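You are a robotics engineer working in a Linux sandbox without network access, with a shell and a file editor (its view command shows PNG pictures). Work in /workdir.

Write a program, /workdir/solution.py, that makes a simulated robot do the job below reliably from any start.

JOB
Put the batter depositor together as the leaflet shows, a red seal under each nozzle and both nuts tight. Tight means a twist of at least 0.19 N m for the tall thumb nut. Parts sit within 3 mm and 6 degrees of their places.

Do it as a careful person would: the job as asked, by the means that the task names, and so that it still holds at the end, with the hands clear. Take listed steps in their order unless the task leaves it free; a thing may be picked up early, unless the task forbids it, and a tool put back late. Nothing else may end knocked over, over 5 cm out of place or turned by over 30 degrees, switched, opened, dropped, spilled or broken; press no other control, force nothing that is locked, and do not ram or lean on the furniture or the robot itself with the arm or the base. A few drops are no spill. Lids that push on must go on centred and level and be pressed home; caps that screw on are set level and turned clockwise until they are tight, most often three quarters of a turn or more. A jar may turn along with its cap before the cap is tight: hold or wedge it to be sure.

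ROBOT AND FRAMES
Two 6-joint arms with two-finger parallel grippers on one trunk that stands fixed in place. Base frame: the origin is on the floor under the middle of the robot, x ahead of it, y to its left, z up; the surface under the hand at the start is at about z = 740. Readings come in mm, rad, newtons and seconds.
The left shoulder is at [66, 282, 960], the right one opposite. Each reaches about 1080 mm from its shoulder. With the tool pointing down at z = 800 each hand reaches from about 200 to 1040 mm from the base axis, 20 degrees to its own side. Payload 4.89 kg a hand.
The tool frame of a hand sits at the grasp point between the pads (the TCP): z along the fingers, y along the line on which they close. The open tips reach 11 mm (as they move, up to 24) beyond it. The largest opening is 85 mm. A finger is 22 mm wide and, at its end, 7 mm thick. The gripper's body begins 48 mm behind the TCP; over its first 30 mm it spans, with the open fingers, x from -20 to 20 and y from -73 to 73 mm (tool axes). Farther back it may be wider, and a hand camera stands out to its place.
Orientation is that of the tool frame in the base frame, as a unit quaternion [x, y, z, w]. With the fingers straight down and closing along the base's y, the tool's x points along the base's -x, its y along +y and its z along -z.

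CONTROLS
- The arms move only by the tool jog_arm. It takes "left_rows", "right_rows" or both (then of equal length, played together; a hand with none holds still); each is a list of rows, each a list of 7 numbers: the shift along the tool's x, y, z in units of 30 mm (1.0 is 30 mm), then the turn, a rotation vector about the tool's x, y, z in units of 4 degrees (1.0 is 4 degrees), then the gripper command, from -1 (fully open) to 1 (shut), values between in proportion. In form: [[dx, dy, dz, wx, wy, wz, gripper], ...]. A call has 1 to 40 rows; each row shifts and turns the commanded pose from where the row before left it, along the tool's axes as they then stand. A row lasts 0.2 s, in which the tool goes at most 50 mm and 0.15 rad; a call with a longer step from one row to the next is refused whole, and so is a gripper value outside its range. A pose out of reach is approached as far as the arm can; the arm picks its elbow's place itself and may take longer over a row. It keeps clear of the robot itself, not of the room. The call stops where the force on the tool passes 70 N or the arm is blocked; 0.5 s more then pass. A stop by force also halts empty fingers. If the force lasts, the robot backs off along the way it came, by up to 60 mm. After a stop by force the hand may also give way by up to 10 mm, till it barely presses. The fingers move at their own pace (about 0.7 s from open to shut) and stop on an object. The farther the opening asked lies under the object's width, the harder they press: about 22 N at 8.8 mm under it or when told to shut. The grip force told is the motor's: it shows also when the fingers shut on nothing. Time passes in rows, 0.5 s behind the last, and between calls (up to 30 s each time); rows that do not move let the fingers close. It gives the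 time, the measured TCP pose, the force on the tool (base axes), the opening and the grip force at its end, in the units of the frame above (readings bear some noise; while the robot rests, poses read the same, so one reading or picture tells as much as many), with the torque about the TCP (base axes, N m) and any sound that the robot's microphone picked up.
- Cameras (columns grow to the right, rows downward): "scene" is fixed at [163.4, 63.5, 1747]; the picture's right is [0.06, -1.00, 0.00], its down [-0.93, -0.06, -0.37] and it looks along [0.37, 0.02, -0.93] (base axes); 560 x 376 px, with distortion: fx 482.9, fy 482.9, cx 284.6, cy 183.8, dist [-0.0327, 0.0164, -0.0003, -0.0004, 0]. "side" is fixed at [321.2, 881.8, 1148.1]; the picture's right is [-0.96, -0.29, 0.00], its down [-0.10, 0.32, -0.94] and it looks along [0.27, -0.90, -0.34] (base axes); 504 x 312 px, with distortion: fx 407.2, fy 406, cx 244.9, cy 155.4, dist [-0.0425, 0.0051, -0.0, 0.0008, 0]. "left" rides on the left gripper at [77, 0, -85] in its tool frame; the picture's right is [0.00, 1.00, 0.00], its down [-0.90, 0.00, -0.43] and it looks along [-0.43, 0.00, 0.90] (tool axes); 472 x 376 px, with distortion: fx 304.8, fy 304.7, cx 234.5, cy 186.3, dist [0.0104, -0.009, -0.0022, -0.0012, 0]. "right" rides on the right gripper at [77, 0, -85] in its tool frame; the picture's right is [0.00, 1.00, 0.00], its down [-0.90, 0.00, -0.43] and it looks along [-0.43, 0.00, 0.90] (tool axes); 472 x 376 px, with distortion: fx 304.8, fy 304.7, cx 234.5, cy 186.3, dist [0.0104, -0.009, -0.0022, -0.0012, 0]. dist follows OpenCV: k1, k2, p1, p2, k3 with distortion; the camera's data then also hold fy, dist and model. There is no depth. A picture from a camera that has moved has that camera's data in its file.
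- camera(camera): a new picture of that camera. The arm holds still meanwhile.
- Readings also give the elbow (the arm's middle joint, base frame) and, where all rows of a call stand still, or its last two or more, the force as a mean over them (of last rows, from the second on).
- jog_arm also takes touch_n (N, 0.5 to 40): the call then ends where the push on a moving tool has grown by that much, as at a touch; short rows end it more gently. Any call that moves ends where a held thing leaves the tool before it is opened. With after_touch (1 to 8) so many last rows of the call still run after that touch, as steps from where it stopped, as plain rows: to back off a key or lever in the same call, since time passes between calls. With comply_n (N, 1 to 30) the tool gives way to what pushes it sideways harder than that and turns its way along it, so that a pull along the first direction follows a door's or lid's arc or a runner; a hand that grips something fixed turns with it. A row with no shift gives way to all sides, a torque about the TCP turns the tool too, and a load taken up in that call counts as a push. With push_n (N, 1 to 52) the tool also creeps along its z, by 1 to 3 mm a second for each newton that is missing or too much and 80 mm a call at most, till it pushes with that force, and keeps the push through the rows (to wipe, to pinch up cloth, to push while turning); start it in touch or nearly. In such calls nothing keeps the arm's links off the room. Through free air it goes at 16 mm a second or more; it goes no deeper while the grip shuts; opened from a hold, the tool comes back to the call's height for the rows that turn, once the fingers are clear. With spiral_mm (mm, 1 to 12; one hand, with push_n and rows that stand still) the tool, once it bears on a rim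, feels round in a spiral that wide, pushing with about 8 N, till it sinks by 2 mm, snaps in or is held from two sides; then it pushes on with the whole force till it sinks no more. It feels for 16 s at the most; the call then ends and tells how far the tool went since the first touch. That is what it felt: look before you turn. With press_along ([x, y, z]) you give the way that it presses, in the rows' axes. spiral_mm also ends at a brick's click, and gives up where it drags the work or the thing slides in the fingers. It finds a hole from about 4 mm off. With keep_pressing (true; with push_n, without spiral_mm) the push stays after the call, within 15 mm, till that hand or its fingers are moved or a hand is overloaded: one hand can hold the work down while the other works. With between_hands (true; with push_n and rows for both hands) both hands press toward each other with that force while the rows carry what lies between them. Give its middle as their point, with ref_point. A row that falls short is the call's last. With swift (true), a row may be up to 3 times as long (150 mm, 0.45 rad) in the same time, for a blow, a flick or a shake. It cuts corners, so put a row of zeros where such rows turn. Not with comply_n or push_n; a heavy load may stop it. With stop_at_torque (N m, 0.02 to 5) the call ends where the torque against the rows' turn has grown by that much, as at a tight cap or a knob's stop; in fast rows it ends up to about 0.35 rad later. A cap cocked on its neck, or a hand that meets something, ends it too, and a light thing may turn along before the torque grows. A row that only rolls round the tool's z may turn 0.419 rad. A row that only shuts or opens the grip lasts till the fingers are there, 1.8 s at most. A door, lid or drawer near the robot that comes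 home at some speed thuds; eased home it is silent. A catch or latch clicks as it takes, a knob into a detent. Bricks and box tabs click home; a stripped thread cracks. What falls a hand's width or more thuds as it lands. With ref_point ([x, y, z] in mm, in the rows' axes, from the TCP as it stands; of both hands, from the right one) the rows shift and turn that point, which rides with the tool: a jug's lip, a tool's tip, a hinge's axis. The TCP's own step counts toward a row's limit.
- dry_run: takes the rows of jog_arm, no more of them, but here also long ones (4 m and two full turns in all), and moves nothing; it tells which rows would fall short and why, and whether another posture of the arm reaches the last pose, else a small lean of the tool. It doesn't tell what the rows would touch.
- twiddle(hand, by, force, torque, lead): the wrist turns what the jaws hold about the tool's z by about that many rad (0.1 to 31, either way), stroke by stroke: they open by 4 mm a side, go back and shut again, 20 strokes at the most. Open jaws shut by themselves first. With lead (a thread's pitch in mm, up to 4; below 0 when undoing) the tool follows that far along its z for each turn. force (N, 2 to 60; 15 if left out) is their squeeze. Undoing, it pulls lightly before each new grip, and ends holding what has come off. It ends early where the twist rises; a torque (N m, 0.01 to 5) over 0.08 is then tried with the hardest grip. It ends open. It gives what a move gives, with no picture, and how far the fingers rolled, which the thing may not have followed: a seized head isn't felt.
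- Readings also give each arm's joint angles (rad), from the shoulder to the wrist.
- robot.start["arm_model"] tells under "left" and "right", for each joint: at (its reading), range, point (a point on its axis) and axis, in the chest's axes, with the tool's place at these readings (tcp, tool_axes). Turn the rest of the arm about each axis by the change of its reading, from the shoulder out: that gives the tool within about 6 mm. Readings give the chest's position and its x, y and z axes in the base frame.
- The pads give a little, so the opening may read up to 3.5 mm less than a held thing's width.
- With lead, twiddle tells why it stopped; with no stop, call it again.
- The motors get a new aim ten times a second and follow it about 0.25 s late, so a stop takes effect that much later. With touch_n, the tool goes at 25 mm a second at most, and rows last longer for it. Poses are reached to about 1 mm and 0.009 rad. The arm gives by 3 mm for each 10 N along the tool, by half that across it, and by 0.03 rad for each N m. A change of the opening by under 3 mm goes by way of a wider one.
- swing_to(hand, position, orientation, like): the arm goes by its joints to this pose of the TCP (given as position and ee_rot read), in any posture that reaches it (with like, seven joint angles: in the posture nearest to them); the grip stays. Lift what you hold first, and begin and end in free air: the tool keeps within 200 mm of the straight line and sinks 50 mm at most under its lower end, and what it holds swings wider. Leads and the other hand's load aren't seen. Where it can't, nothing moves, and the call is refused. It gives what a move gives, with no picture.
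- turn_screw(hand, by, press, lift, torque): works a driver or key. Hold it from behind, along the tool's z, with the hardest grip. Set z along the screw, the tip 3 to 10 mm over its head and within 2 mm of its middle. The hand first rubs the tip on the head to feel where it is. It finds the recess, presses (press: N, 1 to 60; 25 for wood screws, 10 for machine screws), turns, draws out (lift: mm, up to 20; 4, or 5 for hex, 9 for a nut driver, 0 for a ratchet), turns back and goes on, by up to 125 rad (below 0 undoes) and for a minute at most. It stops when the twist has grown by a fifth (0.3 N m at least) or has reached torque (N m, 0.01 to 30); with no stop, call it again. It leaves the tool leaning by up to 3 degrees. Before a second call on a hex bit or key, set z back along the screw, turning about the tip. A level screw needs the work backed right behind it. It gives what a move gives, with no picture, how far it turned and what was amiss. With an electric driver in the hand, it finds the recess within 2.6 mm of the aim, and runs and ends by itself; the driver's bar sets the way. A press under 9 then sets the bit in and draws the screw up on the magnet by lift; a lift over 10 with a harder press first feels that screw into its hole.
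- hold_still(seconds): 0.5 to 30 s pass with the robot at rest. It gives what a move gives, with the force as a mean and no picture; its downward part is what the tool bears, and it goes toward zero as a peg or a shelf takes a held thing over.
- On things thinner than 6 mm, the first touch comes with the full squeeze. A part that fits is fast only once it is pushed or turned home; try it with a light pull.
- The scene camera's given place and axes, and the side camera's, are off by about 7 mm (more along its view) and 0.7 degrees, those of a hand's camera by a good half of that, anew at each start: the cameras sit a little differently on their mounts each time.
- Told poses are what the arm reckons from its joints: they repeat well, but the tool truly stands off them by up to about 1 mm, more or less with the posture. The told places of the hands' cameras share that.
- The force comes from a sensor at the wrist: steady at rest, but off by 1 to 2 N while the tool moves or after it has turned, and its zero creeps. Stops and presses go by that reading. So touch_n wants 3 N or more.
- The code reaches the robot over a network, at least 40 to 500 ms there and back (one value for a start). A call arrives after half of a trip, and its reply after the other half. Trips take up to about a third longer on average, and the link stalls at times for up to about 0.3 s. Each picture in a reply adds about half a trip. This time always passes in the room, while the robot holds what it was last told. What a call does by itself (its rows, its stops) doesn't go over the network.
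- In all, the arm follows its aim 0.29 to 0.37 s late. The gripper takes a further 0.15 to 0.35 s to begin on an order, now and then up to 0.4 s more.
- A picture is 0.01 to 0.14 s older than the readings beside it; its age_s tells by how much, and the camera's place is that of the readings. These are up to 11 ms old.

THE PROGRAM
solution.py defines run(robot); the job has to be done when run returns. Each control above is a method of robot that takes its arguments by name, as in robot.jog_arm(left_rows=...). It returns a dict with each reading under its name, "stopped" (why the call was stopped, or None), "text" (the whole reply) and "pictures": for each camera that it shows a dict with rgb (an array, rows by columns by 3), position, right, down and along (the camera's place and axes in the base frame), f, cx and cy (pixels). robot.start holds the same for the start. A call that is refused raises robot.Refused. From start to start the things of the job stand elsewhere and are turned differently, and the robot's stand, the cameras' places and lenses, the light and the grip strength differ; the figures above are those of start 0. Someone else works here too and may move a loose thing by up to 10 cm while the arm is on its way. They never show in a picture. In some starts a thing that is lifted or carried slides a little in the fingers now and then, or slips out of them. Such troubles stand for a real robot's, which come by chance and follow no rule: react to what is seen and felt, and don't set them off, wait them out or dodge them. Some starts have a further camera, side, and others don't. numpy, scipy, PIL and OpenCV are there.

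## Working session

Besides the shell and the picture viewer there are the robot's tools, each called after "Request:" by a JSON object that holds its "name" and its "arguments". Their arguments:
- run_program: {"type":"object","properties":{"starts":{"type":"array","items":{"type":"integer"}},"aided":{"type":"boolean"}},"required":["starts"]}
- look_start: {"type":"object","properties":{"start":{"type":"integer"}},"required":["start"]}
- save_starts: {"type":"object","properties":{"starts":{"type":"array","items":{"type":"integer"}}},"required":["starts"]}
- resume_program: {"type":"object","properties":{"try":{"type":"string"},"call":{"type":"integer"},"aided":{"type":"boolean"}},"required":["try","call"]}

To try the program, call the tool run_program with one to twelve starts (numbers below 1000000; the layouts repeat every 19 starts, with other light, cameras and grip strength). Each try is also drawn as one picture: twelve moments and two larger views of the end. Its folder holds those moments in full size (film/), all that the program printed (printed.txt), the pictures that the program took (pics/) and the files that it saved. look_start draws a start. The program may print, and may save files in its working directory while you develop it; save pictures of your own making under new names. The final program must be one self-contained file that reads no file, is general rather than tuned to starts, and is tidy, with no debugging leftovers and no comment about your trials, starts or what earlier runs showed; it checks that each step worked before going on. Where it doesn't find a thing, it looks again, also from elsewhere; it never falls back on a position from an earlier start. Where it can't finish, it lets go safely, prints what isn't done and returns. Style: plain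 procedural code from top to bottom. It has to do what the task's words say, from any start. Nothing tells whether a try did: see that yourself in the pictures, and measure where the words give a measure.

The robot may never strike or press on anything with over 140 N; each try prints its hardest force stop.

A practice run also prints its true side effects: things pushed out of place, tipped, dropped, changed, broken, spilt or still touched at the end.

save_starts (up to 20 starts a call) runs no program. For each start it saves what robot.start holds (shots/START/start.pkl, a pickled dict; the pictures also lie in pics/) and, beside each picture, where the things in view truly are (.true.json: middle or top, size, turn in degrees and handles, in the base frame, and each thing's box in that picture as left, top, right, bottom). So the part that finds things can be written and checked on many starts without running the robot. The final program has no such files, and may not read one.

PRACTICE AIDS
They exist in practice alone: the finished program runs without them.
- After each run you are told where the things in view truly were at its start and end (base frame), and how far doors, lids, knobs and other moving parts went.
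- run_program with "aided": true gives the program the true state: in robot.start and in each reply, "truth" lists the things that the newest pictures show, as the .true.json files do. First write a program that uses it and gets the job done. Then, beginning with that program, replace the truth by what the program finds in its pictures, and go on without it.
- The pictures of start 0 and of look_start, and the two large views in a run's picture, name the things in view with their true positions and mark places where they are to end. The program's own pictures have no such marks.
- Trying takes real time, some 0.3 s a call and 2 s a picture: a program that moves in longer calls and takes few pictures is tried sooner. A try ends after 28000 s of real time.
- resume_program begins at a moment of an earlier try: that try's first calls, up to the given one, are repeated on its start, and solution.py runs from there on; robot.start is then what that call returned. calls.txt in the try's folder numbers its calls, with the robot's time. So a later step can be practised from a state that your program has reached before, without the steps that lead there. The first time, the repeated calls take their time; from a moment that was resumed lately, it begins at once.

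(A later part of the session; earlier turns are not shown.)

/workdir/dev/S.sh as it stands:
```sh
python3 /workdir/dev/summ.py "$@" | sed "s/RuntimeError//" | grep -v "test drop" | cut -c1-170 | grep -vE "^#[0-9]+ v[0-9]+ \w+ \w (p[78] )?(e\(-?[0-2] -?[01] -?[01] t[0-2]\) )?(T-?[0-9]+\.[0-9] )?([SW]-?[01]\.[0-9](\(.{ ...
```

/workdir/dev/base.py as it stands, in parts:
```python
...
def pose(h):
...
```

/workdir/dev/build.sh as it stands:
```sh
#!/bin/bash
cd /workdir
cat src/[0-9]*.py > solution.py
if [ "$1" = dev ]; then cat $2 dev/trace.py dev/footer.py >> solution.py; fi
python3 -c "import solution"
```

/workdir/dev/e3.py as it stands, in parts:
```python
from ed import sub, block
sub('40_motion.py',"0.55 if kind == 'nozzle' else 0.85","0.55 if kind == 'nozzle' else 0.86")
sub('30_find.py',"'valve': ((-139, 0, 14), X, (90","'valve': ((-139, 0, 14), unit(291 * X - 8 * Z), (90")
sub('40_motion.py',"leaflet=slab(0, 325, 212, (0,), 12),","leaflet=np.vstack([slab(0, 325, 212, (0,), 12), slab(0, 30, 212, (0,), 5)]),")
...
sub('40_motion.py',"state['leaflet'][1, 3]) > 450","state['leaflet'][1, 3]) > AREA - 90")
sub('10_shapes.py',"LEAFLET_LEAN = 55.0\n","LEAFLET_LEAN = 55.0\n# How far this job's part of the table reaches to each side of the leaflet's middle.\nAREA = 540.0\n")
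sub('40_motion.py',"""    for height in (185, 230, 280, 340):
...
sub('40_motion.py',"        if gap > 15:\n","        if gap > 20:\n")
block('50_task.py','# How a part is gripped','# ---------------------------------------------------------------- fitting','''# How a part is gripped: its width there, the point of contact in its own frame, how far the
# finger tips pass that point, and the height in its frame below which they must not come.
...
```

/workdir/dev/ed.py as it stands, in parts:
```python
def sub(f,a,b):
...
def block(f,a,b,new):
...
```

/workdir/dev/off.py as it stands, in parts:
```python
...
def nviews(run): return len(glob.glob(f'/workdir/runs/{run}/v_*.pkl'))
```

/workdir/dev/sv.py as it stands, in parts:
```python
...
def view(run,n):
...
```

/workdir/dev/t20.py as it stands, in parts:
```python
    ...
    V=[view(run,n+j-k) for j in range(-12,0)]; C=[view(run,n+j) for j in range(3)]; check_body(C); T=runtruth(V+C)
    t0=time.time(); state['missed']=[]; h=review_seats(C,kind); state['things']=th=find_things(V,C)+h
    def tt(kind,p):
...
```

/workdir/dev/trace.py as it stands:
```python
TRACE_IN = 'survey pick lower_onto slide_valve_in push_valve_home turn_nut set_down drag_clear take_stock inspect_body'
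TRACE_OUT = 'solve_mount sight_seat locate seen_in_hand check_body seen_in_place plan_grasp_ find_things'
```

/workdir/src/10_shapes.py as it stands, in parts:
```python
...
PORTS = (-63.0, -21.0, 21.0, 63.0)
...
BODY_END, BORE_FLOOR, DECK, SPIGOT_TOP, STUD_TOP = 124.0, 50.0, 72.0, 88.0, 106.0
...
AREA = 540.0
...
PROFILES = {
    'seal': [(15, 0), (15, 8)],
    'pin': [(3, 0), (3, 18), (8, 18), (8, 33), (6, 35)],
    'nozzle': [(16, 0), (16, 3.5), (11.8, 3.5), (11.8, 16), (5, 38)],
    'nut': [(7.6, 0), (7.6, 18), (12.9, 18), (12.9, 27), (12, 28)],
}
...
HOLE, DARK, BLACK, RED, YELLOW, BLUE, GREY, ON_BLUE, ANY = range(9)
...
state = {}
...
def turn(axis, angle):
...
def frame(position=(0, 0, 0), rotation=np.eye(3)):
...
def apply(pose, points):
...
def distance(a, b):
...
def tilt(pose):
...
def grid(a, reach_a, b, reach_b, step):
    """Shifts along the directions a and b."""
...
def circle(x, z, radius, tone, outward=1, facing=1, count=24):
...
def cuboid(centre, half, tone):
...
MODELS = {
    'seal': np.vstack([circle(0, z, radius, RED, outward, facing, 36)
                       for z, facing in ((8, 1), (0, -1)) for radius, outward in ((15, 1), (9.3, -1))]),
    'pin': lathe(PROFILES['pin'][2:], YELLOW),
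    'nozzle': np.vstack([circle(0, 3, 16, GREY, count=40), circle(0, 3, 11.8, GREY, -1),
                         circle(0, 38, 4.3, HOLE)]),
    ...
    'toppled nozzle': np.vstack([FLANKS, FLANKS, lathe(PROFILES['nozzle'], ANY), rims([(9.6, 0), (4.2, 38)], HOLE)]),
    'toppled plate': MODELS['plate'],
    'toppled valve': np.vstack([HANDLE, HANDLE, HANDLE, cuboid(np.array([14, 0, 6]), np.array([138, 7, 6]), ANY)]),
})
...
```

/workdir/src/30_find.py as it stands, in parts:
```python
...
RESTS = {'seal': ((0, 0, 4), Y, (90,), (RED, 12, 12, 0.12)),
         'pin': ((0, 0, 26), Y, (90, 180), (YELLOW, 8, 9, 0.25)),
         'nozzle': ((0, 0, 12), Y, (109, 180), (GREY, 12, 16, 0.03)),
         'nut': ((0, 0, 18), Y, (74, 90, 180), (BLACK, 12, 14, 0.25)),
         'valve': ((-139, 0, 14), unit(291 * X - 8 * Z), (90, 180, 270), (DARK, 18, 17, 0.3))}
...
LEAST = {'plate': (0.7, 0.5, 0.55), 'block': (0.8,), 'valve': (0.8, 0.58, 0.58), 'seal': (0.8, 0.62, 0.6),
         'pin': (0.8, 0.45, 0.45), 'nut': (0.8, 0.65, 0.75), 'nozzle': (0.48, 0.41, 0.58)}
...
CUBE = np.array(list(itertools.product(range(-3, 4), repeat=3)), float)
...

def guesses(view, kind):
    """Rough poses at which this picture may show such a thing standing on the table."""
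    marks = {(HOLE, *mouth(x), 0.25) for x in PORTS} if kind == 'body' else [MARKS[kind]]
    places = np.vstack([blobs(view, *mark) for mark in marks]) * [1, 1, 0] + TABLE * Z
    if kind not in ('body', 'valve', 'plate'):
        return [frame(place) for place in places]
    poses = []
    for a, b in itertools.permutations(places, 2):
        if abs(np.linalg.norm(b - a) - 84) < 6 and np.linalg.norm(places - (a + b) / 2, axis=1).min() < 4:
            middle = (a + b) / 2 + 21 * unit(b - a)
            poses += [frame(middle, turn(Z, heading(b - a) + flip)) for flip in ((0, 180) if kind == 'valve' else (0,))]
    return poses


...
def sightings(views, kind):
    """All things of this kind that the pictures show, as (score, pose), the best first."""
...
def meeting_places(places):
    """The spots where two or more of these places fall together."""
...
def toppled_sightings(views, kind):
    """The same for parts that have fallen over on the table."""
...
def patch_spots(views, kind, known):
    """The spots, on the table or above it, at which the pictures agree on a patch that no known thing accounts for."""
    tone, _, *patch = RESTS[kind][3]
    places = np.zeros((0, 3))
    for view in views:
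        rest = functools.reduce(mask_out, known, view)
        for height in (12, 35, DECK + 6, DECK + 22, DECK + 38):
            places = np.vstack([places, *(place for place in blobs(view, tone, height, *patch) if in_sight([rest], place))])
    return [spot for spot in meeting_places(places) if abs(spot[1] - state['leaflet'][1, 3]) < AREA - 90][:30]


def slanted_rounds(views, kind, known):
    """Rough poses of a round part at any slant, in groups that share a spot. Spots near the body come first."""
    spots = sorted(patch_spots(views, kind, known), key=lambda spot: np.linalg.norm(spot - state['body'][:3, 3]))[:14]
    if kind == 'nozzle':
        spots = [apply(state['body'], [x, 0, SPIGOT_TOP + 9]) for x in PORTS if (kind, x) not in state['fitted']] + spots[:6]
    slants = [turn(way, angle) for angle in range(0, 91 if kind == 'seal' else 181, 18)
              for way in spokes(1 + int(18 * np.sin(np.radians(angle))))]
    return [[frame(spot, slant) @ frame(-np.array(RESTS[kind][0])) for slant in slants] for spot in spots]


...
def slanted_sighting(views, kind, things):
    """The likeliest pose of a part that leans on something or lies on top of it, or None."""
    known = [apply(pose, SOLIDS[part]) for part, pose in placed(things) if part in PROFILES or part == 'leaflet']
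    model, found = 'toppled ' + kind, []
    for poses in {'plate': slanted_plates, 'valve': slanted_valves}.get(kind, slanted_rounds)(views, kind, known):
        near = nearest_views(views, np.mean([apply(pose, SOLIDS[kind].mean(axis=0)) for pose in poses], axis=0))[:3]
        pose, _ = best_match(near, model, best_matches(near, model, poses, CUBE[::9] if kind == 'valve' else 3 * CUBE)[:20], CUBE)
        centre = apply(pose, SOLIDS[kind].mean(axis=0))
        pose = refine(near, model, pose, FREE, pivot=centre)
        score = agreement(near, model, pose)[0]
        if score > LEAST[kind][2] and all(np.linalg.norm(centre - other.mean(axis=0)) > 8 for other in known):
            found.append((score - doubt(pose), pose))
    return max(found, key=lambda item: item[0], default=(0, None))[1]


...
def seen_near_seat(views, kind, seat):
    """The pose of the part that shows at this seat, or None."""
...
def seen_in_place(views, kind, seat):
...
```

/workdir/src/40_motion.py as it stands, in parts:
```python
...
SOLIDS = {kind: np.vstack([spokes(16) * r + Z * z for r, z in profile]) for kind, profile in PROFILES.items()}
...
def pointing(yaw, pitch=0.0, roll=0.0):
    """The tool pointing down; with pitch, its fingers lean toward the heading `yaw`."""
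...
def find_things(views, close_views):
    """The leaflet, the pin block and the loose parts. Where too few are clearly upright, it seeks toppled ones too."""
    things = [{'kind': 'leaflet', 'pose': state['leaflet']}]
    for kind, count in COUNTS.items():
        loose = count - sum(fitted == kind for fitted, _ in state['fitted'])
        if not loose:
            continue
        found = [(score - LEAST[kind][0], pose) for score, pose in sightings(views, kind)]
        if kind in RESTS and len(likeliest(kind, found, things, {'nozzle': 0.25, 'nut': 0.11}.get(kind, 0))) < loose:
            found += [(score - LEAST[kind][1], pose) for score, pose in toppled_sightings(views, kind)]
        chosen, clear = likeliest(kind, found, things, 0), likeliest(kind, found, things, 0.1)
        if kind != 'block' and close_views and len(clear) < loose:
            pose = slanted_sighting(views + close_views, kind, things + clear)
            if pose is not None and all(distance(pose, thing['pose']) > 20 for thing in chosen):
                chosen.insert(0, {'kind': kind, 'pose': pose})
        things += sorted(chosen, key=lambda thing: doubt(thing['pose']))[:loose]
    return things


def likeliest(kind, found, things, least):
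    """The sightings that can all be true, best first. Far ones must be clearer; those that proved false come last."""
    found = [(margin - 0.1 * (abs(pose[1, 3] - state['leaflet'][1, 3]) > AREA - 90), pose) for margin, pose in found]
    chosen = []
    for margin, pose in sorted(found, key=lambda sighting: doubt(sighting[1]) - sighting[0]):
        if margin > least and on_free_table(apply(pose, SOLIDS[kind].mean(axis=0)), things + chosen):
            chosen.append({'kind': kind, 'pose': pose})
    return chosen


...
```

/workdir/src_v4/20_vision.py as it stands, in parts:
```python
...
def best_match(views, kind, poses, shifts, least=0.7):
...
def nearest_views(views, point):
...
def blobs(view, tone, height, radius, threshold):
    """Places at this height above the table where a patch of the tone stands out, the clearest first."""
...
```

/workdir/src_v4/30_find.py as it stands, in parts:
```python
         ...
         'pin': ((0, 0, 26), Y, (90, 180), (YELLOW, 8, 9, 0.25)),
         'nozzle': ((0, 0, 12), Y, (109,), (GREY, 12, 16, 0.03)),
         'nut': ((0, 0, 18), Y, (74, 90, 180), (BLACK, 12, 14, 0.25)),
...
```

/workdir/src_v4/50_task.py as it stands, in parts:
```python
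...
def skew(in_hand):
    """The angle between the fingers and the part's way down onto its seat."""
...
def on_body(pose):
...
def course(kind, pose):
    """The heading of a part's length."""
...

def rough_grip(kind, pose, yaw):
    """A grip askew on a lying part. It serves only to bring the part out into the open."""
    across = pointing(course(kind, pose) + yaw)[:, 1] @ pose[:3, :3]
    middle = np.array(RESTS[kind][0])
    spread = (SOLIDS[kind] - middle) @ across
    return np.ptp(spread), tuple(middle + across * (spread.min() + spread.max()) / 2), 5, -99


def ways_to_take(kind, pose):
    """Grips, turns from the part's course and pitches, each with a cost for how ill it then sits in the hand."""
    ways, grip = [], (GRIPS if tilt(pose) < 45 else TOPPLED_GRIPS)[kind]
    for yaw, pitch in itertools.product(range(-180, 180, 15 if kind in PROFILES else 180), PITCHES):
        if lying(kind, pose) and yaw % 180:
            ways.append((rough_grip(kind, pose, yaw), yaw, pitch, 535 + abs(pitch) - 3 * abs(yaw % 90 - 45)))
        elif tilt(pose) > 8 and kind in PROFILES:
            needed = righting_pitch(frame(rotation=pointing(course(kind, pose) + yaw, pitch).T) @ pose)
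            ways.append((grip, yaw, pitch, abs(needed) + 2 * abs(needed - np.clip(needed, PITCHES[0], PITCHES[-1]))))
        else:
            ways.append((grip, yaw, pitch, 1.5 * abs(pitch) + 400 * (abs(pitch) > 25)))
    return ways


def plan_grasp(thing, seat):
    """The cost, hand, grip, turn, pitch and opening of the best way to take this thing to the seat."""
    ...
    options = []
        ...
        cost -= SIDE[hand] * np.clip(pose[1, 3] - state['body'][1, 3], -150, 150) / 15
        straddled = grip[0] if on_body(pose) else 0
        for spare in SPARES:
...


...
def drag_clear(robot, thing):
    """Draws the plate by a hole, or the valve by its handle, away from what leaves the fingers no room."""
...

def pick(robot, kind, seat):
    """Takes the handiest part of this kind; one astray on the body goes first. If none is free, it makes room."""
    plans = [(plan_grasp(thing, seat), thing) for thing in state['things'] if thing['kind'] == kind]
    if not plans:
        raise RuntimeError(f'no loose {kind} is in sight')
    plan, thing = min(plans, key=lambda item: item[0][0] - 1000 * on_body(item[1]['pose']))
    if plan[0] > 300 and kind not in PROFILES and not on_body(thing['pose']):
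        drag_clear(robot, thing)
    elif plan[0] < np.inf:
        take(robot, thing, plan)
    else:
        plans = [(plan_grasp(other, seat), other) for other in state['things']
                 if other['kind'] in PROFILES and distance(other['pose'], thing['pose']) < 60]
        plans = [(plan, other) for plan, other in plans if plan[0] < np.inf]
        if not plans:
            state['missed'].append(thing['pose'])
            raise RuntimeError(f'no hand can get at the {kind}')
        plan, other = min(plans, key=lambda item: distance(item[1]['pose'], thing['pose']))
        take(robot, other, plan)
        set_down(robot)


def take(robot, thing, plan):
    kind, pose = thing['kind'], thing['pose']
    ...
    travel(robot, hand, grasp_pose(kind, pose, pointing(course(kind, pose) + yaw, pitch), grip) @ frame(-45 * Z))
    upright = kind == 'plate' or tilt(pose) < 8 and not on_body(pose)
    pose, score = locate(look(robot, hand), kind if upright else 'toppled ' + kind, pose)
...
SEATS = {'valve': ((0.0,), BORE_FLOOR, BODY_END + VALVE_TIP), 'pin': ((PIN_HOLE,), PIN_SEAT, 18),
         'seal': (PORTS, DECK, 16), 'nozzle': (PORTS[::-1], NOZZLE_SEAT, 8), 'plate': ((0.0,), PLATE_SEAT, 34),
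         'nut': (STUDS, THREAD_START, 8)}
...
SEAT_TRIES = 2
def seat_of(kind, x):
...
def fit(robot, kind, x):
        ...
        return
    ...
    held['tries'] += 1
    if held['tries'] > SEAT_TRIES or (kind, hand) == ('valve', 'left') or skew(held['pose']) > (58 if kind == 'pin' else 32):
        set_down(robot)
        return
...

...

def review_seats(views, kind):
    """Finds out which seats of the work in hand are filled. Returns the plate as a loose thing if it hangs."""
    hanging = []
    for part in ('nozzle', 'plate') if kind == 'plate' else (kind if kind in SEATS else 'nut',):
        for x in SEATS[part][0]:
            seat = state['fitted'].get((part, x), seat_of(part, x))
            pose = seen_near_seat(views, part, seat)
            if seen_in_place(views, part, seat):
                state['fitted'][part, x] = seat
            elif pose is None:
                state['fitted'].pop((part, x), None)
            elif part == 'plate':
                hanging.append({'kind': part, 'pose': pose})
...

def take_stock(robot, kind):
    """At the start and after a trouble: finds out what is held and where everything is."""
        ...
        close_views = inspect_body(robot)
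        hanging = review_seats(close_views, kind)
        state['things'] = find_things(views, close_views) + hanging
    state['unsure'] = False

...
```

```bash
cd /workdir/dev && python3 - <<'EOF'
from ed import *
sub('10_shapes.py',"""    'toppled plate': MODELS['plate'],
""","""    'toppled plate': np.vstack([circle(x, 8, 12.5, BLUE, -1) for x in PORTS]
                               + [cuboid(np.array([0, 0, 4]), np.array([124, 19, 4]), BLUE)]),
""")
sub('50_task.py','''def rough_grip(''','''def approach(kind, pose, yaw, pitch):
    """The tool's rotation for a grip. It follows the slant of a plate."""
    return pose[:3, :3] @ pointing(yaw, pitch) if kind == 'plate' else pointing(course(kind, pose) + yaw, pitch)


def rough_grip(''')
s=open('/workdir/src/50_task.py').read()
i=s.index('def rough_grip')
s=s[:i]+s[i:].replace("pointing(course(kind, pose) + yaw, pitch)","approach(kind, pose, yaw, pitch)").replace("pointing(course(kind, pose) + yaw)","approach(kind, pose, yaw, 0)")
open('/workdir/src/50_task.py','w').write(s)
sub('50_task.py',"straddled = grip[0] if on_body(pose) else 0","straddled = grip[0] if on_body(pose) or kind == 'plate' and tilt(pose) > 8 else 0")
sub('50_task.py',"upright = kind == 'plate' or tilt(pose) < 8 and not on_body(pose)","upright = tilt(pose) < 8 and not on_body(pose)")
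block('50_task.py','def pick(','def take(','''def pick(robot, kind, seat):
    """Takes what is astray on the body, else the handiest part of this kind, else what is in that one's way."""
    wanted = ([thing for thing in state['things'] if on_body(thing['pose'])]
              or [thing for thing in state['things'] if thing['kind'] == kind])
    if not wanted:
        raise RuntimeError(f'no loose {kind} is in sight')
    plan, thing = min(((plan_grasp(thing, seat), thing) for thing in wanted), key=lambda item: item[0][0])
    if plan[0] > 300 and thing['kind'] not in PROFILES and not on_body(thing['pose']):
        drag_clear(robot, thing)
        return
    neighbours = sorted((other for other in state['things'] if other['kind'] in SEATS),
                        key=lambda other: distance(other['pose'], thing['pose']))
    for other in neighbours:
        if distance(other['pose'], thing['pose']) < 60 and (plan := plan_grasp(other, seat))[0] < np.inf:
            take(robot, other, plan)
            return
    state['missed'].append(thing['pose'])
    raise RuntimeError(f'no hand can get at the {thing["kind"]}')


''')
sub('50_task.py',"""    if held['tries'] > SEAT_TRIES or (kind, hand) == ('valve', 'left') or skew(held['pose']) > (58 if kind == 'pin' else 32):
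""","""    awkward = (kind, hand) == ('valve', 'left') or skew(held['pose']) > (58 if kind == 'pin' else 32)
    if held['kind'] != kind or held['tries'] > SEAT_TRIES or awkward:
""")
block('50_task.py','def review_seats','def take_stock','''def review_seats(views, kind):
    """Finds out which seats of the work in hand are filled."""
    for part in ('nozzle', 'plate') if kind == 'plate' else (kind if kind in SEATS else 'nut',):
        for x in SEATS[part][0]:
            seat = state['fitted'].get((part, x), seat_of(part, x))
            if seen_in_place(views, part, seat):
                state['fitted'][part, x] = seat
            elif seen_near_seat(views, part, seat) is None:
                state['fitted'].pop((part, x), None)


''')
sub('50_task.py',"""        hanging = review_seats(close_views, kind)
        state['things'] = find_things(views, close_views) + hanging
""","""        review_seats(close_views, kind)
        state['things'] = find_things(views, close_views)
""")
sub('/workdir/dev/t20.py',"h=review_seats(C,kind)","state['blocked']=[]; h=[]; review_seats(C,kind)")
EOF
./build.sh; python3 t24.py 024_start57:-3:plate 024_start79:-3:plate 024_start81:-3:plate 024_start81:-33:plate 024_start81:-18:plate 018_start30:-3:plate > o1 && python3 t20.py 024_start57:-3:plate 024_start79:-3:plate 024_start81:-3:plate 018_start30:-3:plate >> o1 & python3 t20.py 024_start75:-3:valve 024_start76:-3:nozzle 023_start68:-3:nozzle > o2; wait; cat o1 o2
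```

```text
024_start57:-3:plate t8 [555.  78. 760.] 90 44 score 0.81 [(array([553.,  78., 760.]), -90.0, 45)]
024_start79:-3:plate t9 [613.  -1. 755.] -90 41 score 0.76 [(array([612.,  -1., 756.]), -90.0, 42)]
024_start81:-3:plate t9 [750. -25. 841.] 90 25 score 0.71 [(array([748., -26., 846.]), -92.0, 25)]
024_start81:-33:plate t9 [748. -26. 845.] 88 26 score 0.95 [(array([748., -26., 846.]), -92.0, 25)]
024_start81:-18:plate t7 [751. -24. 839.] 89 22 score 0.65 [(array([748., -26., 846.]), -92.0, 25)]
018_start30:-3:plate t8 [740. -74. 746.] -74 18 score 0.96 [(array([739., -74., 747.]), -75.0, 172)]
024_start57:-3:plate [(45, 760)] [] t20
    44 T45e2 96.0 ('right',) 38 (0, 8, 45.0)
024_start79:-3:plate [(42, 756)] [] t90
    41 T42e1 28.0 ('right',) 38 (-180, 0, 52.0)
024_start81:-3:plate [(25, 846)] [] t17
    25 T25e6 21.0 ('left',) 38 (-180, 0, 52.0)
018_start30:-3:plate [(172, 747)] [] t12
    0 T172e3 inf () () ()
024_start75:-3:valve [(94, 781)] [] t380
    92 T94e1 -7.0 ('right',) 13 (0, 0, 27.0)
024_start76:-3:nozzle [(180, 759), (0, 839), (0, 839), (0, 839)] [63.0, 21.0, -21.0] t67
    0 bronze -8.0 ('right',) 23.6 (30, 0, 37.6)
023_start68:-3:nozzle [(0, 839), (109, 751), (0, 839), (0, 839)] [63.0, 21.0, -21.0] t72
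    109 T109e2 inf () () ()
```

```bash
cd /workdir/dev && python3 - <<'EOF'
from ed import *
block('50_task.py','def rough_grip','def ways_to_take','''def rough_grips(kind, pose, yaw):
    """Grips askew on a lying part, at its middle and to both sides. They serve only to bring it out into the open."""
    aside, across = approach(kind, pose, yaw, 0).T[:2] @ pose[:3, :3]
    spread = (SOLIDS[kind] - RESTS[kind][0]) @ across
    middle = RESTS[kind][0] + across * (spread.min() + spread.max()) / 2
    return [(np.ptp(spread), tuple(middle + aside * offset), 5, -99) for offset in (0, 8, -8)]


''')
sub('50_task.py',"""            ways.append((rough_grip(kind, pose, yaw), yaw, pitch, 535 + abs(pitch) - 3 * abs(yaw % 90 - 45)))
""","""            ways += [(rough, yaw, pitch, 535 + abs(pitch) - 3 * abs(yaw % 90 - 45) + 100 * min(rank, 1))
                     for rank, rough in enumerate(rough_grips(kind, pose, yaw))]
""")
sub('30_find.py',"CUBE[::9] if kind == 'valve' else 3 * CUBE)[:20], CUBE)","shifts)[:20], CUBE)")
sub('30_find.py',"""    for poses in {'plate': slanted_plates, 'valve': slanted_valves}.get(kind, slanted_rounds)(views, kind, known):
""","""    groups, shifts = {'plate': (slanted_plates, 5 * CUBE),
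                      'valve': (slanted_valves, CUBE[::9])}.get(kind, (slanted_rounds, 3 * CUBE))
    for poses in groups(views, kind, known):
""")
EOF
./build.sh; cat > t25.py <<'EOF'
from sv import *
run='024_start76'; n=nviews(run)-3
V=[view(run,n+j) for j in range(-12,0)]; C=[view(run,n+j) for j in range(3)]
p=frame([711,48,778],turn(Y,180))
for v in nearest_views(V+C,p[:3,3])[:7]:
    q,s=best_match([v],'toppled nozzle',[p],grid(X,3,Y,3,.5)); q2,s2=best_match([v],'loose nozzle',[p],grid(X,3,Y,3,.5))
    print(v['n'],'%.2f %.2f'%(s,s2),[np.round(np.linalg.norm((blobs(v,*m)-p[:3,3])[:,:2],axis=1).min()) for m in ((GREY,12,16,.03),(GREY,36,16,.03),(HOLE,38,9,.2))])
print([(np.round(p[:3,3]),round(s,2)) for s,p in sightings(V,'nozzle')[:6]])
print([(np.round(p[:3,3]),round(tilt(p)),round(s,2)) for s,p in sorted(toppled_sightings(V,'nozzle'),key=lambda i:-i[0])[:4]])
EOF
python3 t24.py 024_start81:-3:plate 024_start81:-18:plate 024_start57:-3:plate > o1 && python3 t20.py 023_start68:-3:nozzle >> o1 & python3 t25.py > o2; wait; cat o1 o2
```

```text
024_start81:-3:plate t9 [748. -26. 845.] 88 24 score 0.95 [(array([748., -26., 846.]), -92.0, 25)]
024_start81:-18:plate t7 [748. -26. 845.] 88 24 score 0.97 [(array([748., -26., 846.]), -92.0, 25)]
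024_start57:-3:plate t9 [555.  78. 760.] 90 45 score 0.80 [(array([553.,  78., 760.]), -90.0, 45)]
023_start68:-3:nozzle [(0, 839), (109, 751), (0, 839), (0, 839)] [63.0, 21.0, -21.0] t78
    109 T109e2 765.0 ('right',) 43.21840845456184 (75, -55, np.float64(57.21840845456184))
225 0.46 0.41 [np.float64(25.0), np.float64(1.0), np.float64(1.0)]
215 0.80 0.74 [np.float64(25.0), np.float64(23.0), np.float64(1.0)]
227 0.67 0.64 [np.float64(35.0), np.float64(19.0), np.float64(2.0)]
226 0.37 0.34 [np.float64(33.0), np.float64(24.0), np.float64(2.0)]
214 0.99 0.99 [np.float64(13.0), np.float64(8.0), np.float64(0.0)]
216 0.64 0.61 [np.float64(35.0), np.float64(21.0), np.float64(1.0)]
217 0.73 0.73 [np.float64(33.0), np.float64(17.0), np.float64(2.0)]
[(array([ 694., -478.,  740.]), np.float64(0.59)), (array([797.,  99., 740.]), np.float64(0.59)), (array([ 798., -634.,  740.]), np.float64(0.58)), (array([496.,  77., 740.]), np.float64(0.52)), (array([500., 239., 740.]), np.float64(0.49)), (array([ 807., -193.,  740.]), np.float64(0.48))]
[(array([734., -37., 778.]), 180, np.float64(0.52)), (array([ 693., -480.,  778.]), 180, np.float64(0.51)), (array([ 694., -528.,  778.]), 180, np.float64(0.51)), (array([ 519., -502.,  778.]), 180, np.float64(0.41))]
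```

```bash
cd /workdir/dev && python3 - <<'EOF'
from ed import *
sub('30_find.py',"Y, (109, 180), (GREY, 12, 16, 0.03))","Y, (109,), (GREY, 12, 16, 0.03))")
sub('30_find.py',"""        spots = [apply(state['body'], [x, 0, SPIGOT_TOP + 9]) for x in PORTS if (kind, x) not in state['fitted']] + spots[:6]
""","""        on_spigots = [apply(state['body'], [x, 0, SPIGOT_TOP + 9]) for x in PORTS if (kind, x) not in state['fitted']]
        on_tips = meeting_places(np.vstack([blobs(view, HOLE, 38, 9, 0.2) for view in views]) - 12 * Z)
        spots = spots[:6] + on_spigots + list(filter(on_free_table, on_tips))[:5]
""")
sub('40_motion.py',"""        if kind in RESTS and len(likeliest(kind, found, things, {'nozzle': 0.25, 'nut': 0.11}.get(kind, 0))) < loose:
""","""        margin = {'nozzle': 0.25, 'nut': 0.11}.get(kind, 0)
        if kind in RESTS and len(likeliest(kind, found, things, margin)) < loose:
""")
sub('40_motion.py',"likeliest(kind, found, things, 0.1)","likeliest(kind, found, things, max(margin, 0.1))")
sub('30_find.py',"""        if score > LEAST[kind][2] and all(""","""        if score > LEAST[kind][2] and not outlying(centre) and all(""")
sub('30_find.py',"""if abs(spot[1] - state['leaflet'][1, 3]) < AREA - 90][:30]""","""if not outlying(spot)][:30]""")
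sub('40_motion.py',"""0.1 * (abs(pose[1, 3] - state['leaflet'][1, 3]) > AREA - 90), pose)""","""0.1 * outlying(pose[:3, 3]), pose)""")
sub('30_find.py',"def guesses(",'''def outlying(point):
    """Whether this is so far out that a thing of the next job could be taken for a part."""
    return abs(point[1] - state['leaflet'][1, 3]) > AREA - 90


def guesses(''')
EOF
./build.sh; python3 t20.py 024_start76:-3:nozzle 024_start76:-18:nozzle > o1 & sh S.sh '024_start7[789]' '024_start8*' | sed -E 's/ (noz|nut|sea|pin|val|pla)[TF]//g' | grep -v "no loose plate" | cut -c1-140; grep -h "locate.*nozzle" ../runs/024_start76/log.txt | tail -2 | cut -c1-150; wait; cat o1
```

```text
===== 024_start77
#88 v33 pin r e(1 -0 -0 t0)
#88 ! DROP pin 2 1
#131 v50 seal l e(1 -0 -1 t1)
#131 ! DROP seal 2 0
#169 v66 TOPPLED seal <609.6 -38.1 823.8 y-3.2 z(17.5 21.7)> <609.5 -37.9 823.8 y-3.4 z(17.6 21.6)> 0.95
#174 v67 seal r p6 e(1 -0 1 t1) T13.9 S-0.2(0.8) mT
#188 v70 seal l e(-0 0 -2 t3) T1.1 mT
#200 v73 seal l e(-1 0 -2 t3) T12.8 S-0.9(0.6) mT
#276 v91 plate l e(1 0 0 t0)
#276 ! DROP plate 2 1
#320 v108 plate r p24 e(1 -1 -0 t180) T14.8 W3.5 W-0.5 mF
#354 v117 nut r e(1 -1 -0 t0) T-0.7 mT
===== 024_start78
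#89 v33 pin l e(-0 0 -0 t0)
#89 ! DROP pin 2 0
#158 ! pick ('the fingers missed the seal')
#202 v72 seal r e(-1 1 -1 t2) T13.3 S-2.0(0.5) mT
#216 v75 seal l e(-0 0 -3 t0) SEEN(-0.0 -0.5 -3.8 a-0.2) T2.8 S2.8(0.3) S2.6(0.4) mT
#255 v84 nozzle r e(-0 1 -0 t0)
#255 ! DROP nozzle 2 0
#265 v88 nozzle r e(-1 1 16 t0) SEEN(-0.1 0.5 14.1 a0.1) T1.9 mT
#315 ! DROP nut 1 16
#351 ! pick ('no loose nut is in sight')
#386 v130 TOPPLED nut <780.3 60.2 832.0 y0.6 z(1.2 0.7)> <780.9 60.6 832.0 y1.1 z(1.2 0.7)> 0.66
#391 v131 nut l e(-0 -0 0 t0) T0.2 mT
===== 024_start79
#119 ! DROP seal 1 14
#156 v55 TOPPLED seal <665.5 -21.2 823.7 y-2.3 z(3.6 21.6)> <665.4 -21.3 823.7 y-2.9 z(3.8 21.6)> 0.84
#198 ! DROP nozzle 1 18
#248 ! pick ('the nozzle is not where it was')
#314 v106 plate l e(0 0 -0 t0)
#314 ! DROP plate 2 0
===== 024_start80
#89 v33 pin l e(-1 -1 0 t0)
#89 ! DROP pin 2 1
#132 v50 seal l e(-2 -0 -0 t3)
#132 ! DROP seal 2 1
#135 ! survey ('the left arm stopped: stopped in row 3 (left hand): the held thing left the tool; 
#135 ! take_stock ('the left arm stopped: stopped in row 3 (left hand): the held thing left the to
#170 v66 TOPPLED seal <615.8 -93.8 824.4 y4.7 z(-12.8 33.6)> <616.1 -93.8 824.4 y5.1 z(-13.0 33.5)> 0.73
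#188 v70 seal l e(-2 0 -1 t3) T-0.5 mT
#200 v73 seal l e(-2 -1 -0 t2) SEEN(-0.0 0.1 -2.3 a-0.3) T1.5 mT
#274 v91 plate l e(-2 -0 0 t0)
#274 ! DROP plate 2 3
#328 v111 nut r e(0 -1 -0 t0) T0.0 mT
===== 024_start81
#133 ! pick ('the fingers missed the seal')
#186 ! DROP seal 1 9
#223 v77 TOPPLED seal <750.4 49.9 821.5 y-0.1 z(-5.0 42.1)> <751.1 48.1 821.5 y2.2 z(-6.6 41.7)> 0.77
#228 v78 seal l p19 e(1 -0 -1 t2) T13.2 S-0.7(0.8) mT
#280 v90 nozzle r p16 e(-0 1 1 t0) T0.5 mT
#293 v93 plate l e(1 -0 -0 t0)
#293 ! DROP plate 2 3
 #385 locate v136 nozzle <694.1 -478.2 740.0 y0.0 z(0.0 0.0)> -> [<690.5 -487.0 740.0 y0.0 z(0.0 0.0)> 0.42]
 #489 locate v182 nozzle <694.2 -478.9 740.0 y-0.0 z(0.0 0.0)> -> [<691.3 -486.7 740.0 y-0.0 z(0.0 0.0)> 0.41]
024_start76:-3:nozzle [(180, 759), (0, 839), (0, 839), (0, 839)] [63.0, 21.0, -21.0] t92
    166 T180e5 403.0 ('right',) 32 (0, -20, 46.0)
024_start76:-18:nozzle [(180, 759), (0, 839), (0, 839), (0, 839)] [63.0, 21.0, -21.0] t146
```

```bash
cd /workdir && dev/build.sh dev dev/x8.py
```

```text
(no output)
```

Request:
{"name": "run_program", "arguments": {"starts": [57,75,76,79,81,82], "aided": true}}

```text
start 57: the program ran to its end; ended at 1713 s after 666 calls; force stops 0; side effects: none; picture: runs/025_start57/film.png
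truly, at the start (base frame, mm): depositor body middle [602.0, 84.0, 793.0], turned -88.0 degrees; slide valve middle [425.0, -184.0, 754.0], turned -173.0 degrees; stop pin middle [718.0, 134.0, 757.0], turned -59.0 degrees; red seal middle [527.0, 345.0, 744.0], turned 88.0 degrees; steel nozzle middle [729.0, 80.0, 759.0], turned -15.0 degrees; red seal middle [396.0, 181.0, 744.0], turned 67.0 degrees; steel nozzle middle [632.0, -159.0, 759.0], turned -46.0 degrees; red seal middle [616.0, 329.0, 744.0], turned -127.0 degrees; steel nozzle middle [723.0, -182.0, 759.0], turned -170.0 degrees; red seal middle [712.0, 362.0, 744.0], turned 131.0 degrees; steel nozzle middle [749.0, -280.0, 759.0], turned -36.0 degrees; clamp plate middle [501.0, 189.0, 744.0], turned -89.0 degrees; tall thumb nut middle [734.0, -40.0, 754.0], turned 89.0 degrees; tall thumb nut middle [712.0, 20.0, 754.0], turned 71.0 degrees; pin block middle [730.0, 245.0, 751.0], turned -90.0 degrees; leaflet middle [879.0, 0.0, 873.0], turned -90.0 degrees
truly, at the end (base frame, mm): depositor body middle [603.0, 84.0, 793.0], turned -88.0 degrees; slide valve middle [602.0, 83.0, 804.0], turned -88.0 degrees; stop pin middle [597.0, 221.0, 801.0], turned -87.0 degrees; red seal middle [601.0, 105.0, 816.0], turned 61.0 degrees; steel nozzle middle [605.0, 21.0, 839.0], turned 17.0 degrees; red seal middle [600.0, 146.0, 816.0], turned 42.0 degrees; steel nozzle middle [602.0, 105.0, 839.0], turned -13.0 degrees; red seal middle [604.0, 63.0, 816.0], turned -144.0 degrees; steel nozzle middle [600.0, 147.0, 839.0], turned -137.0 degrees; red seal middle [605.0, 21.0, 816.0], turned 105.0 degrees; steel nozzle middle [604.0, 63.0, 839.0], turned -4.0 degrees; clamp plate middle [547.0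, 76.0, 755.0], turned -88.0 degrees; tall thumb nut middle [734.0, -40.0, 754.0], turned 89.0 degrees; tall thumb nut middle [712.0, 20.0, 754.0], turned 71.0 degrees; grinding cone middle [525.0, -510.0, 751.0], turned -90.0 degrees; flour drawer middle [542.0, -606.0, 760.0], turned -84.0 degrees
Trouble: test drop.
The seal has slipped out of the fingers.
Trouble: the seal is not seen on its seat.
Trouble: test drop.
The plate has slipped out of the fingers.
Trouble: the fingers met something beside the plate.
Trouble: the fingers met something beside the plate.
Trouble: the fingers met something beside the plate.
Trouble: the fingers met something beside the plate.
Trouble: the fingers met something beside the plate.
Trouble: the fingers met something beside the plate.
Trouble: the fingers met something beside the plate.
Trouble: the fingers met something beside the plate.
Not done: plate at +0 mm, nut at -110 mm, nut at +110 mm, run down at +110 mm, tight at -110 mm, tight at +110 mm.

start 75: the program ran to its end; ended at 1360 s after 479 calls; force stops 0; side effects: none; picture: runs/025_start75/film.png
truly, at the start (base frame, mm): depositor body middle [607.0, -64.0, 793.0], turned -93.0 degrees; slide valve middle [428.0, -422.0, 754.0], turned 37.0 degrees; stop pin middle [728.0, -128.0, 757.0], turned 141.0 degrees; red seal middle [652.0, 150.0, 744.0], turned -117.0 degrees; steel nozzle middle [722.0, 8.0, 759.0], turned 147.0 degrees; red seal middle [377.0, -16.0, 744.0], turned 106.0 degrees; steel nozzle middle [588.0, -234.0, 759.0], turned 18.0 degrees; red seal middle [410.0, 52.0, 744.0], turned -57.0 degrees; steel nozzle middle [431.0, -134.0, 759.0], turned -108.0 degrees; red seal middle [408.0, 180.0, 744.0], turned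 -34.0 degrees; steel nozzle middle [500.0, -183.0, 759.0], turned 98.0 degrees; clamp plate middle [495.0, 30.0, 744.0], turned -90.0 degrees; tall thumb nut middle [693.0, -351.0, 754.0], turned -105.0 degrees; tall thumb nut middle [559.0, -290.0, 754.0], turned -83.0 degrees; leaflet middle [879.0, -150.0, 873.0], turned -90.0 degrees; pin block middle [730.0, 95.0, 751.0], turned -90.0 degrees
truly, at the end (base frame, mm): depositor body middle [607.0, -64.0, 793.0], turned -93.0 degrees; slide valve middle [607.0, -65.0, 804.0], turned -93.0 degrees; stop pin middle [614.0, 73.0, 801.0], turned 162.0 degrees; red seal middle [606.0, -85.0, 816.0], turned -136.0 degrees; steel nozzle middle [608.0, -43.0, 839.0], turned 114.0 degrees; red seal middle [610.0, -1.0, 816.0], turned 72.0 degrees; steel nozzle middle [603.0, -127.0, 839.0], turned 30.0 degrees; red seal middle [608.0, -43.0, 816.0], turned -89.0 degrees; steel nozzle middle [605.0, -85.0, 839.0], turned -81.0 degrees; red seal middle [604.0, -127.0, 816.0], turned -68.0 degrees; steel nozzle middle [610.0, -1.0, 839.0], turned 125.0 degrees; clamp plate middle [606.0, -65.0, 828.0], turned -93.0 degrees; tall thumb nut middle [612.0, 46.0, 852.0], turned -78.0 degrees; tall thumb nut middle [601.0, -174.0, 852.0], turned -56.0 degrees; grinding cone middle [525.0, -660.0, 751.0], turned -90.0 degrees; vanilla ganache disc middle [635.0, 492.0, 748.0], turned -90.0 degrees
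Trouble: test drop.
The valve has slipped out of the fingers.
Trouble: the valve is not where it was.
Trouble: test drop.
The pin has slipped out of the fingers.
Trouble: test drop.
The plate has slipped out of the fingers.
The depositor is put together and both nuts are tight.

start 76: the program ran to its end; ended at 2061 s after 732 calls; force stops 0; side effects: none; picture: runs/025_start76/film.png
truly, at the start (base frame, mm): depositor body middle [602.0, 84.0, 793.0], turned -88.0 degrees; slide valve middle [425.0, -184.0, 754.0], turned -173.0 degrees; stop pin middle [718.0, 134.0, 757.0], turned -59.0 degrees; red seal middle [527.0, 345.0, 744.0], turned 88.0 degrees; steel nozzle middle [729.0, 80.0, 759.0], turned -15.0 degrees; red seal middle [396.0, 181.0, 744.0], turned 67.0 degrees; steel nozzle middle [632.0, -159.0, 759.0], turned -46.0 degrees; red seal middle [616.0, 329.0, 744.0], turned -127.0 degrees; steel nozzle middle [723.0, -182.0, 759.0], turned -170.0 degrees; red seal middle [712.0, 362.0, 744.0], turned 131.0 degrees; steel nozzle middle [749.0, -280.0, 759.0], turned -36.0 degrees; clamp plate middle [501.0, 189.0, 744.0], turned -89.0 degrees; tall thumb nut middle [734.0, -40.0, 754.0], turned 89.0 degrees; tall thumb nut middle [712.0, 20.0, 754.0], turned 71.0 degrees; pin block middle [730.0, 245.0, 751.0], turned -90.0 degrees; vanilla ganache disc middle [635.0, 642.0, 748.0], turned -90.0 degrees
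truly, at the end (base frame, mm): depositor body middle [602.0, 84.0, 793.0], turned -88.0 degrees; slide valve middle [603.0, 83.0, 804.0], turned -88.0 degrees; stop pin middle [597.0, 222.0, 801.0], turned -87.0 degrees; red seal middle [601.0, 105.0, 816.0], turned 92.0 degrees; steel nozzle middle [605.0, 21.0, 839.0], turned -76.0 degrees; red seal middle [600.0, 147.0, 816.0], turned 40.0 degrees; steel nozzle middle [600.0, 147.0, 839.0], turned -13.0 degrees; red seal middle [605.0, 21.0, 816.0], turned -154.0 degrees; steel nozzle middle [602.0, 105.0, 839.0], turned -137.0 degrees; red seal middle [603.0, 63.0, 816.0], turned 105.0 degrees; steel nozzle middle [603.0, 63.0, 839.0], turned -4.0 degrees; clamp plate middle [603.0, 84.0, 828.0], turned -87.0 degrees; tall thumb nut middle [607.0, -26.0, 852.0], turned 124.0 degrees; tall thumb nut middle [598.0, 194.0, 852.0], turned 103.0 degrees; grinding cone middle [525.0, -510.0, 751.0], turned -90.0 degrees; flour drawer middle [542.0, -606.0, 760.0], turned -84.0 degrees
Trouble: test drop.
The valve has slipped out of the fingers.
Trouble: the valve is not where it was.
Trouble: test drop.
The nozzle has slipped out of the fingers.
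Trouble: test drop.
The nut has slipped out of the fingers.
The depositor is put together and both nuts are tight.

start 79: the program ran to its end; ended at 978 s after 395 calls; force stops 0; side effects: none; picture: runs/025_start79/film.png
truly, at the start (base frame, mm): depositor body middle [665.0, 0.0, 793.0], turned -90.0 degrees; slide valve middle [460.0, -284.0, 754.0], turned -39.0 degrees; stop pin middle [688.0, 208.0, 757.0], turned 161.0 degrees; red seal middle [777.0, 105.0, 744.0], turned 29.0 degrees; steel nozzle middle [486.0, -29.0, 759.0], turned -106.0 degrees; red seal middle [779.0, -1.0, 744.0], turned -160.0 degrees; steel nozzle middle [775.0, -213.0, 759.0], turned 78.0 degrees; red seal middle [833.0, 285.0, 744.0], turned 15.0 degrees; steel nozzle middle [966.0, -302.0, 759.0], turned -66.0 degrees; red seal middle [550.0, 46.0, 744.0], turned -141.0 degrees; steel nozzle middle [656.0, -222.0, 759.0], turned -120.0 degrees; clamp plate middle [469.0, 152.0, 744.0], turned -16.0 degrees; tall thumb nut middle [855.0, -275.0, 754.0], turned 34.0 degrees; tall thumb nut middle [876.0, -329.0, 754.0], turned 165.0 degrees; grinding cone middle [575.0, -560.0, 751.0], turned -90.0 degrees; grinding ring middle [655.0, -550.0, 755.0], turned -90.0 degrees
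truly, at the end (base frame, mm): depositor body middle [665.0, 0.0, 793.0], turned -90.0 degrees; slide valve middle [665.0, -1.0, 804.0], turned -90.0 degrees; stop pin middle [664.0, 137.0, 801.0], turned 146.0 degrees; red seal middle [665.0, -21.0, 816.0], turned 4.0 degrees; steel nozzle middle [665.0, -21.0, 839.0], turned -76.0 degrees; red seal middle [665.0, 63.0, 816.0], turned -133.0 degrees; steel nozzle middle [665.0, 21.0, 839.0], turned 108.0 degrees; red seal middle [665.0, -63.0, 816.0], turned -16.0 degrees; steel nozzle middle [665.0, -63.0, 839.0], turned -35.0 degrees; red seal middle [665.0, 21.0, 816.0], turned -170.0 degrees; steel nozzle middle [664.0, 63.0, 839.0], turned -89.0 degrees; clamp plate middle [665.0, 1.0, 828.0], turned -90.0 degrees; tall thumb nut middle [665.0, 110.0, 852.0], turned 64.0 degrees; tall thumb nut middle [665.0, -110.0, 852.0], turned -164.0 degrees; grinding cone middle [575.0, -560.0, 751.0], turned -90.0 degrees; flour drawer middle [592.0, -656.0, 760.0], turned -84.0 degrees
Trouble: the seal is not where it was.
Trouble: test drop.
The seal has slipped out of the fingers.
Trouble: test drop.
The nozzle has slipped out of the fingers.
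Trouble: test drop.
The plate has slipped out of the fingers.
The depositor is put together and both nuts are tight.

start 81: the program ran to its end; ended at 1936 s after 747 calls; force stops 0; side effects: none; picture: runs/025_start81/film.png
truly, at the start (base frame, mm): depositor body middle [750.0, -25.0, 793.0], turned -92.0 degrees; slide valve middle [593.0, -229.0, 754.0], turned -172.0 degrees; stop pin middle [826.0, 274.0, 757.0], turned 75.0 degrees; red seal middle [755.0, 162.0, 744.0], turned -89.0 degrees; steel nozzle middle [993.0, -307.0, 759.0], turned -31.0 degrees; red seal middle [866.0, 341.0, 744.0], turned 40.0 degrees; steel nozzle middle [937.0, -386.0, 759.0], turned -35.0 degrees; red seal middle [787.0, 231.0, 744.0], turned 179.0 degrees; steel nozzle middle [874.0, 49.0, 759.0], turned -159.0 degrees; red seal middle [709.0, 349.0, 744.0], turned -30.0 degrees; steel nozzle middle [867.0, -46.0, 759.0], turned 165.0 degrees; clamp plate middle [530.0, 71.0, 744.0], turned -130.0 degrees; tall thumb nut middle [631.0, -300.0, 754.0], turned 157.0 degrees; tall thumb nut middle [797.0, -193.0, 754.0], turned -98.0 degrees; grinding cone middle [675.0, -560.0, 751.0], turned -90.0 degrees; grinding ring middle [755.0, -550.0, 755.0], turned -90.0 degrees
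truly, at the end (base frame, mm): depositor body middle [750.0, -25.0, 793.0], turned -92.0 degrees; slide valve middle [750.0, -26.0, 804.0], turned -92.0 degrees; stop pin middle [754.0, 112.0, 801.0], turned 44.0 degrees; red seal middle [752.0, 38.0, 816.0], turned -46.0 degrees; steel nozzle middle [750.0, -46.0, 839.0], turned -3.0 degrees; red seal middle [751.0, -5.0, 816.0], turned 15.0 degrees; steel nozzle middle [752.0, 37.0, 839.0], turned -7.0 degrees; red seal middle [750.0, -46.0, 816.0], turned 147.0 degrees; steel nozzle middle [748.0, -88.0, 839.0], turned -169.0 degrees; red seal middle [748.0, -88.0, 816.0], turned -61.0 degrees; steel nozzle middle [751.0, -5.0, 839.0], turned -167.0 degrees; clamp plate middle [750.0, -26.0, 828.0], turned -92.0 degrees; tall thumb nut middle [747.0, -135.0, 852.0], turned -174.0 degrees; tall thumb nut middle [811.0, -44.0, 757.0], turned 50.0 degrees; grinding cone middle [675.0, -560.0, 751.0], turned -90.0 degrees
Trouble: test drop.
The seal has slipped out of the fingers.
Trouble: the grip on the nozzle is lost.
The nozzle has slipped out of the fingers.
Trouble: test drop.
The plate has slipped out of the fingers.
Trouble: test drop.
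The nut has slipped out of the fingers.
Trouble: no loose nut is in sight.
Trouble: no loose nut is in sight.
Trouble: no loose nut is in sight.
Trouble: no loose nut is in sight.
Trouble: no loose nut is in sight.
Trouble: no loose nut is in sight.
Trouble: no loose nut is in sight.
Trouble: no loose nut is in sight.
Not done: nut at +110 mm, run down at +110 mm, tight at -110 mm, tight at +110 mm.

start 82: the program ran to its end; ended at 1791 s after 687 calls; force stops 0; side effects: none; picture: runs/025_start82/film.png
truly, at the start (base frame, mm): depositor body middle [715.0, 50.0, 793.0], turned -90.0 degrees; slide valve middle [614.0, -157.0, 754.0], turned 94.0 degrees; stop pin middle [564.0, 178.0, 757.0], turned 18.0 degrees; red seal middle [588.0, 225.0, 744.0], turned -1.0 degrees; steel nozzle middle [816.0, 11.0, 759.0], turned -57.0 degrees; red seal middle [670.0, 287.0, 744.0], turned 67.0 degrees; steel nozzle middle [881.0, -208.0, 759.0], turned 20.0 degrees; red seal middle [822.0, 161.0, 744.0], turned -5.0 degrees; steel nozzle middle [751.0, -226.0, 759.0], turned 0.0 degrees; red seal middle [764.0, 230.0, 744.0], turned -167.0 degrees; steel nozzle middle [832.0, -151.0, 759.0], turned -159.0 degrees; clamp plate middle [505.0, -55.0, 744.0], turned 79.0 degrees; tall thumb nut middle [731.0, -335.0, 754.0], turned -31.0 degrees; tall thumb nut middle [766.0, -143.0, 754.0], turned 144.0 degrees; pin block middle [830.0, 245.0, 751.0], turned -90.0 degrees; leaflet middle [975.0, 101.0, 873.0], turned -91.0 degrees
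truly, at the end (base frame, mm): depositor body middle [715.0, 50.0, 793.0], turned -90.0 degrees; slide valve middle [715.0, 49.0, 804.0], turned -90.0 degrees; stop pin middle [714.0, 188.0, 801.0], turned 168.0 degrees; red seal middle [714.0, 29.0, 816.0], turned -31.0 degrees; steel nozzle middle [715.0, -13.0, 839.0], turned -102.0 degrees; red seal middle [715.0, -13.0, 816.0], turned 43.0 degrees; steel nozzle middle [715.0, 29.0, 839.0], turned 49.0 degrees; red seal middle [715.0, 71.0, 816.0], turned -36.0 degrees; steel nozzle middle [715.0, 113.0, 839.0], turned 29.0 degrees; red seal middle [715.0, 113.0, 816.0], turned 89.0 degrees; steel nozzle middle [791.0, 48.0, 753.0], turned -62.0 degrees; clamp plate middle [715.0, 50.0, 828.0], turned 90.0 degrees; tall thumb nut middle [728.0, -98.0, 752.0], turned 1.0 degrees; tall thumb nut middle [715.0, -60.0, 852.0], turned 144.0 degrees; grinding cone middle [625.0, -510.0, 751.0], turned -90.0 degrees; flour drawer middle [642.0, -606.0, 760.0], turned -84.0 degrees
Trouble: the valve binds in the bore.
Trouble: test drop.
The nozzle has slipped out of the fingers.
Trouble: the fingers missed the nozzle.
Trouble: test drop.
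The nut has slipped out of the fingers.
Trouble: the nut is not where it was.
Trouble: no loose nut is in sight.
Trouble: no loose nut is in sight.
Trouble: the nut is not where it was.
Trouble: no loose nut is in sight.
Trouble: no loose nut is in sight.
Trouble: the nut is not where it was.
Trouble: no loose nut is in sight.
Trouble: no loose nut is in sight.
Not done: nut at +110 mm, run down at +110 mm, tight at -110 mm, tight at +110 mm.
```

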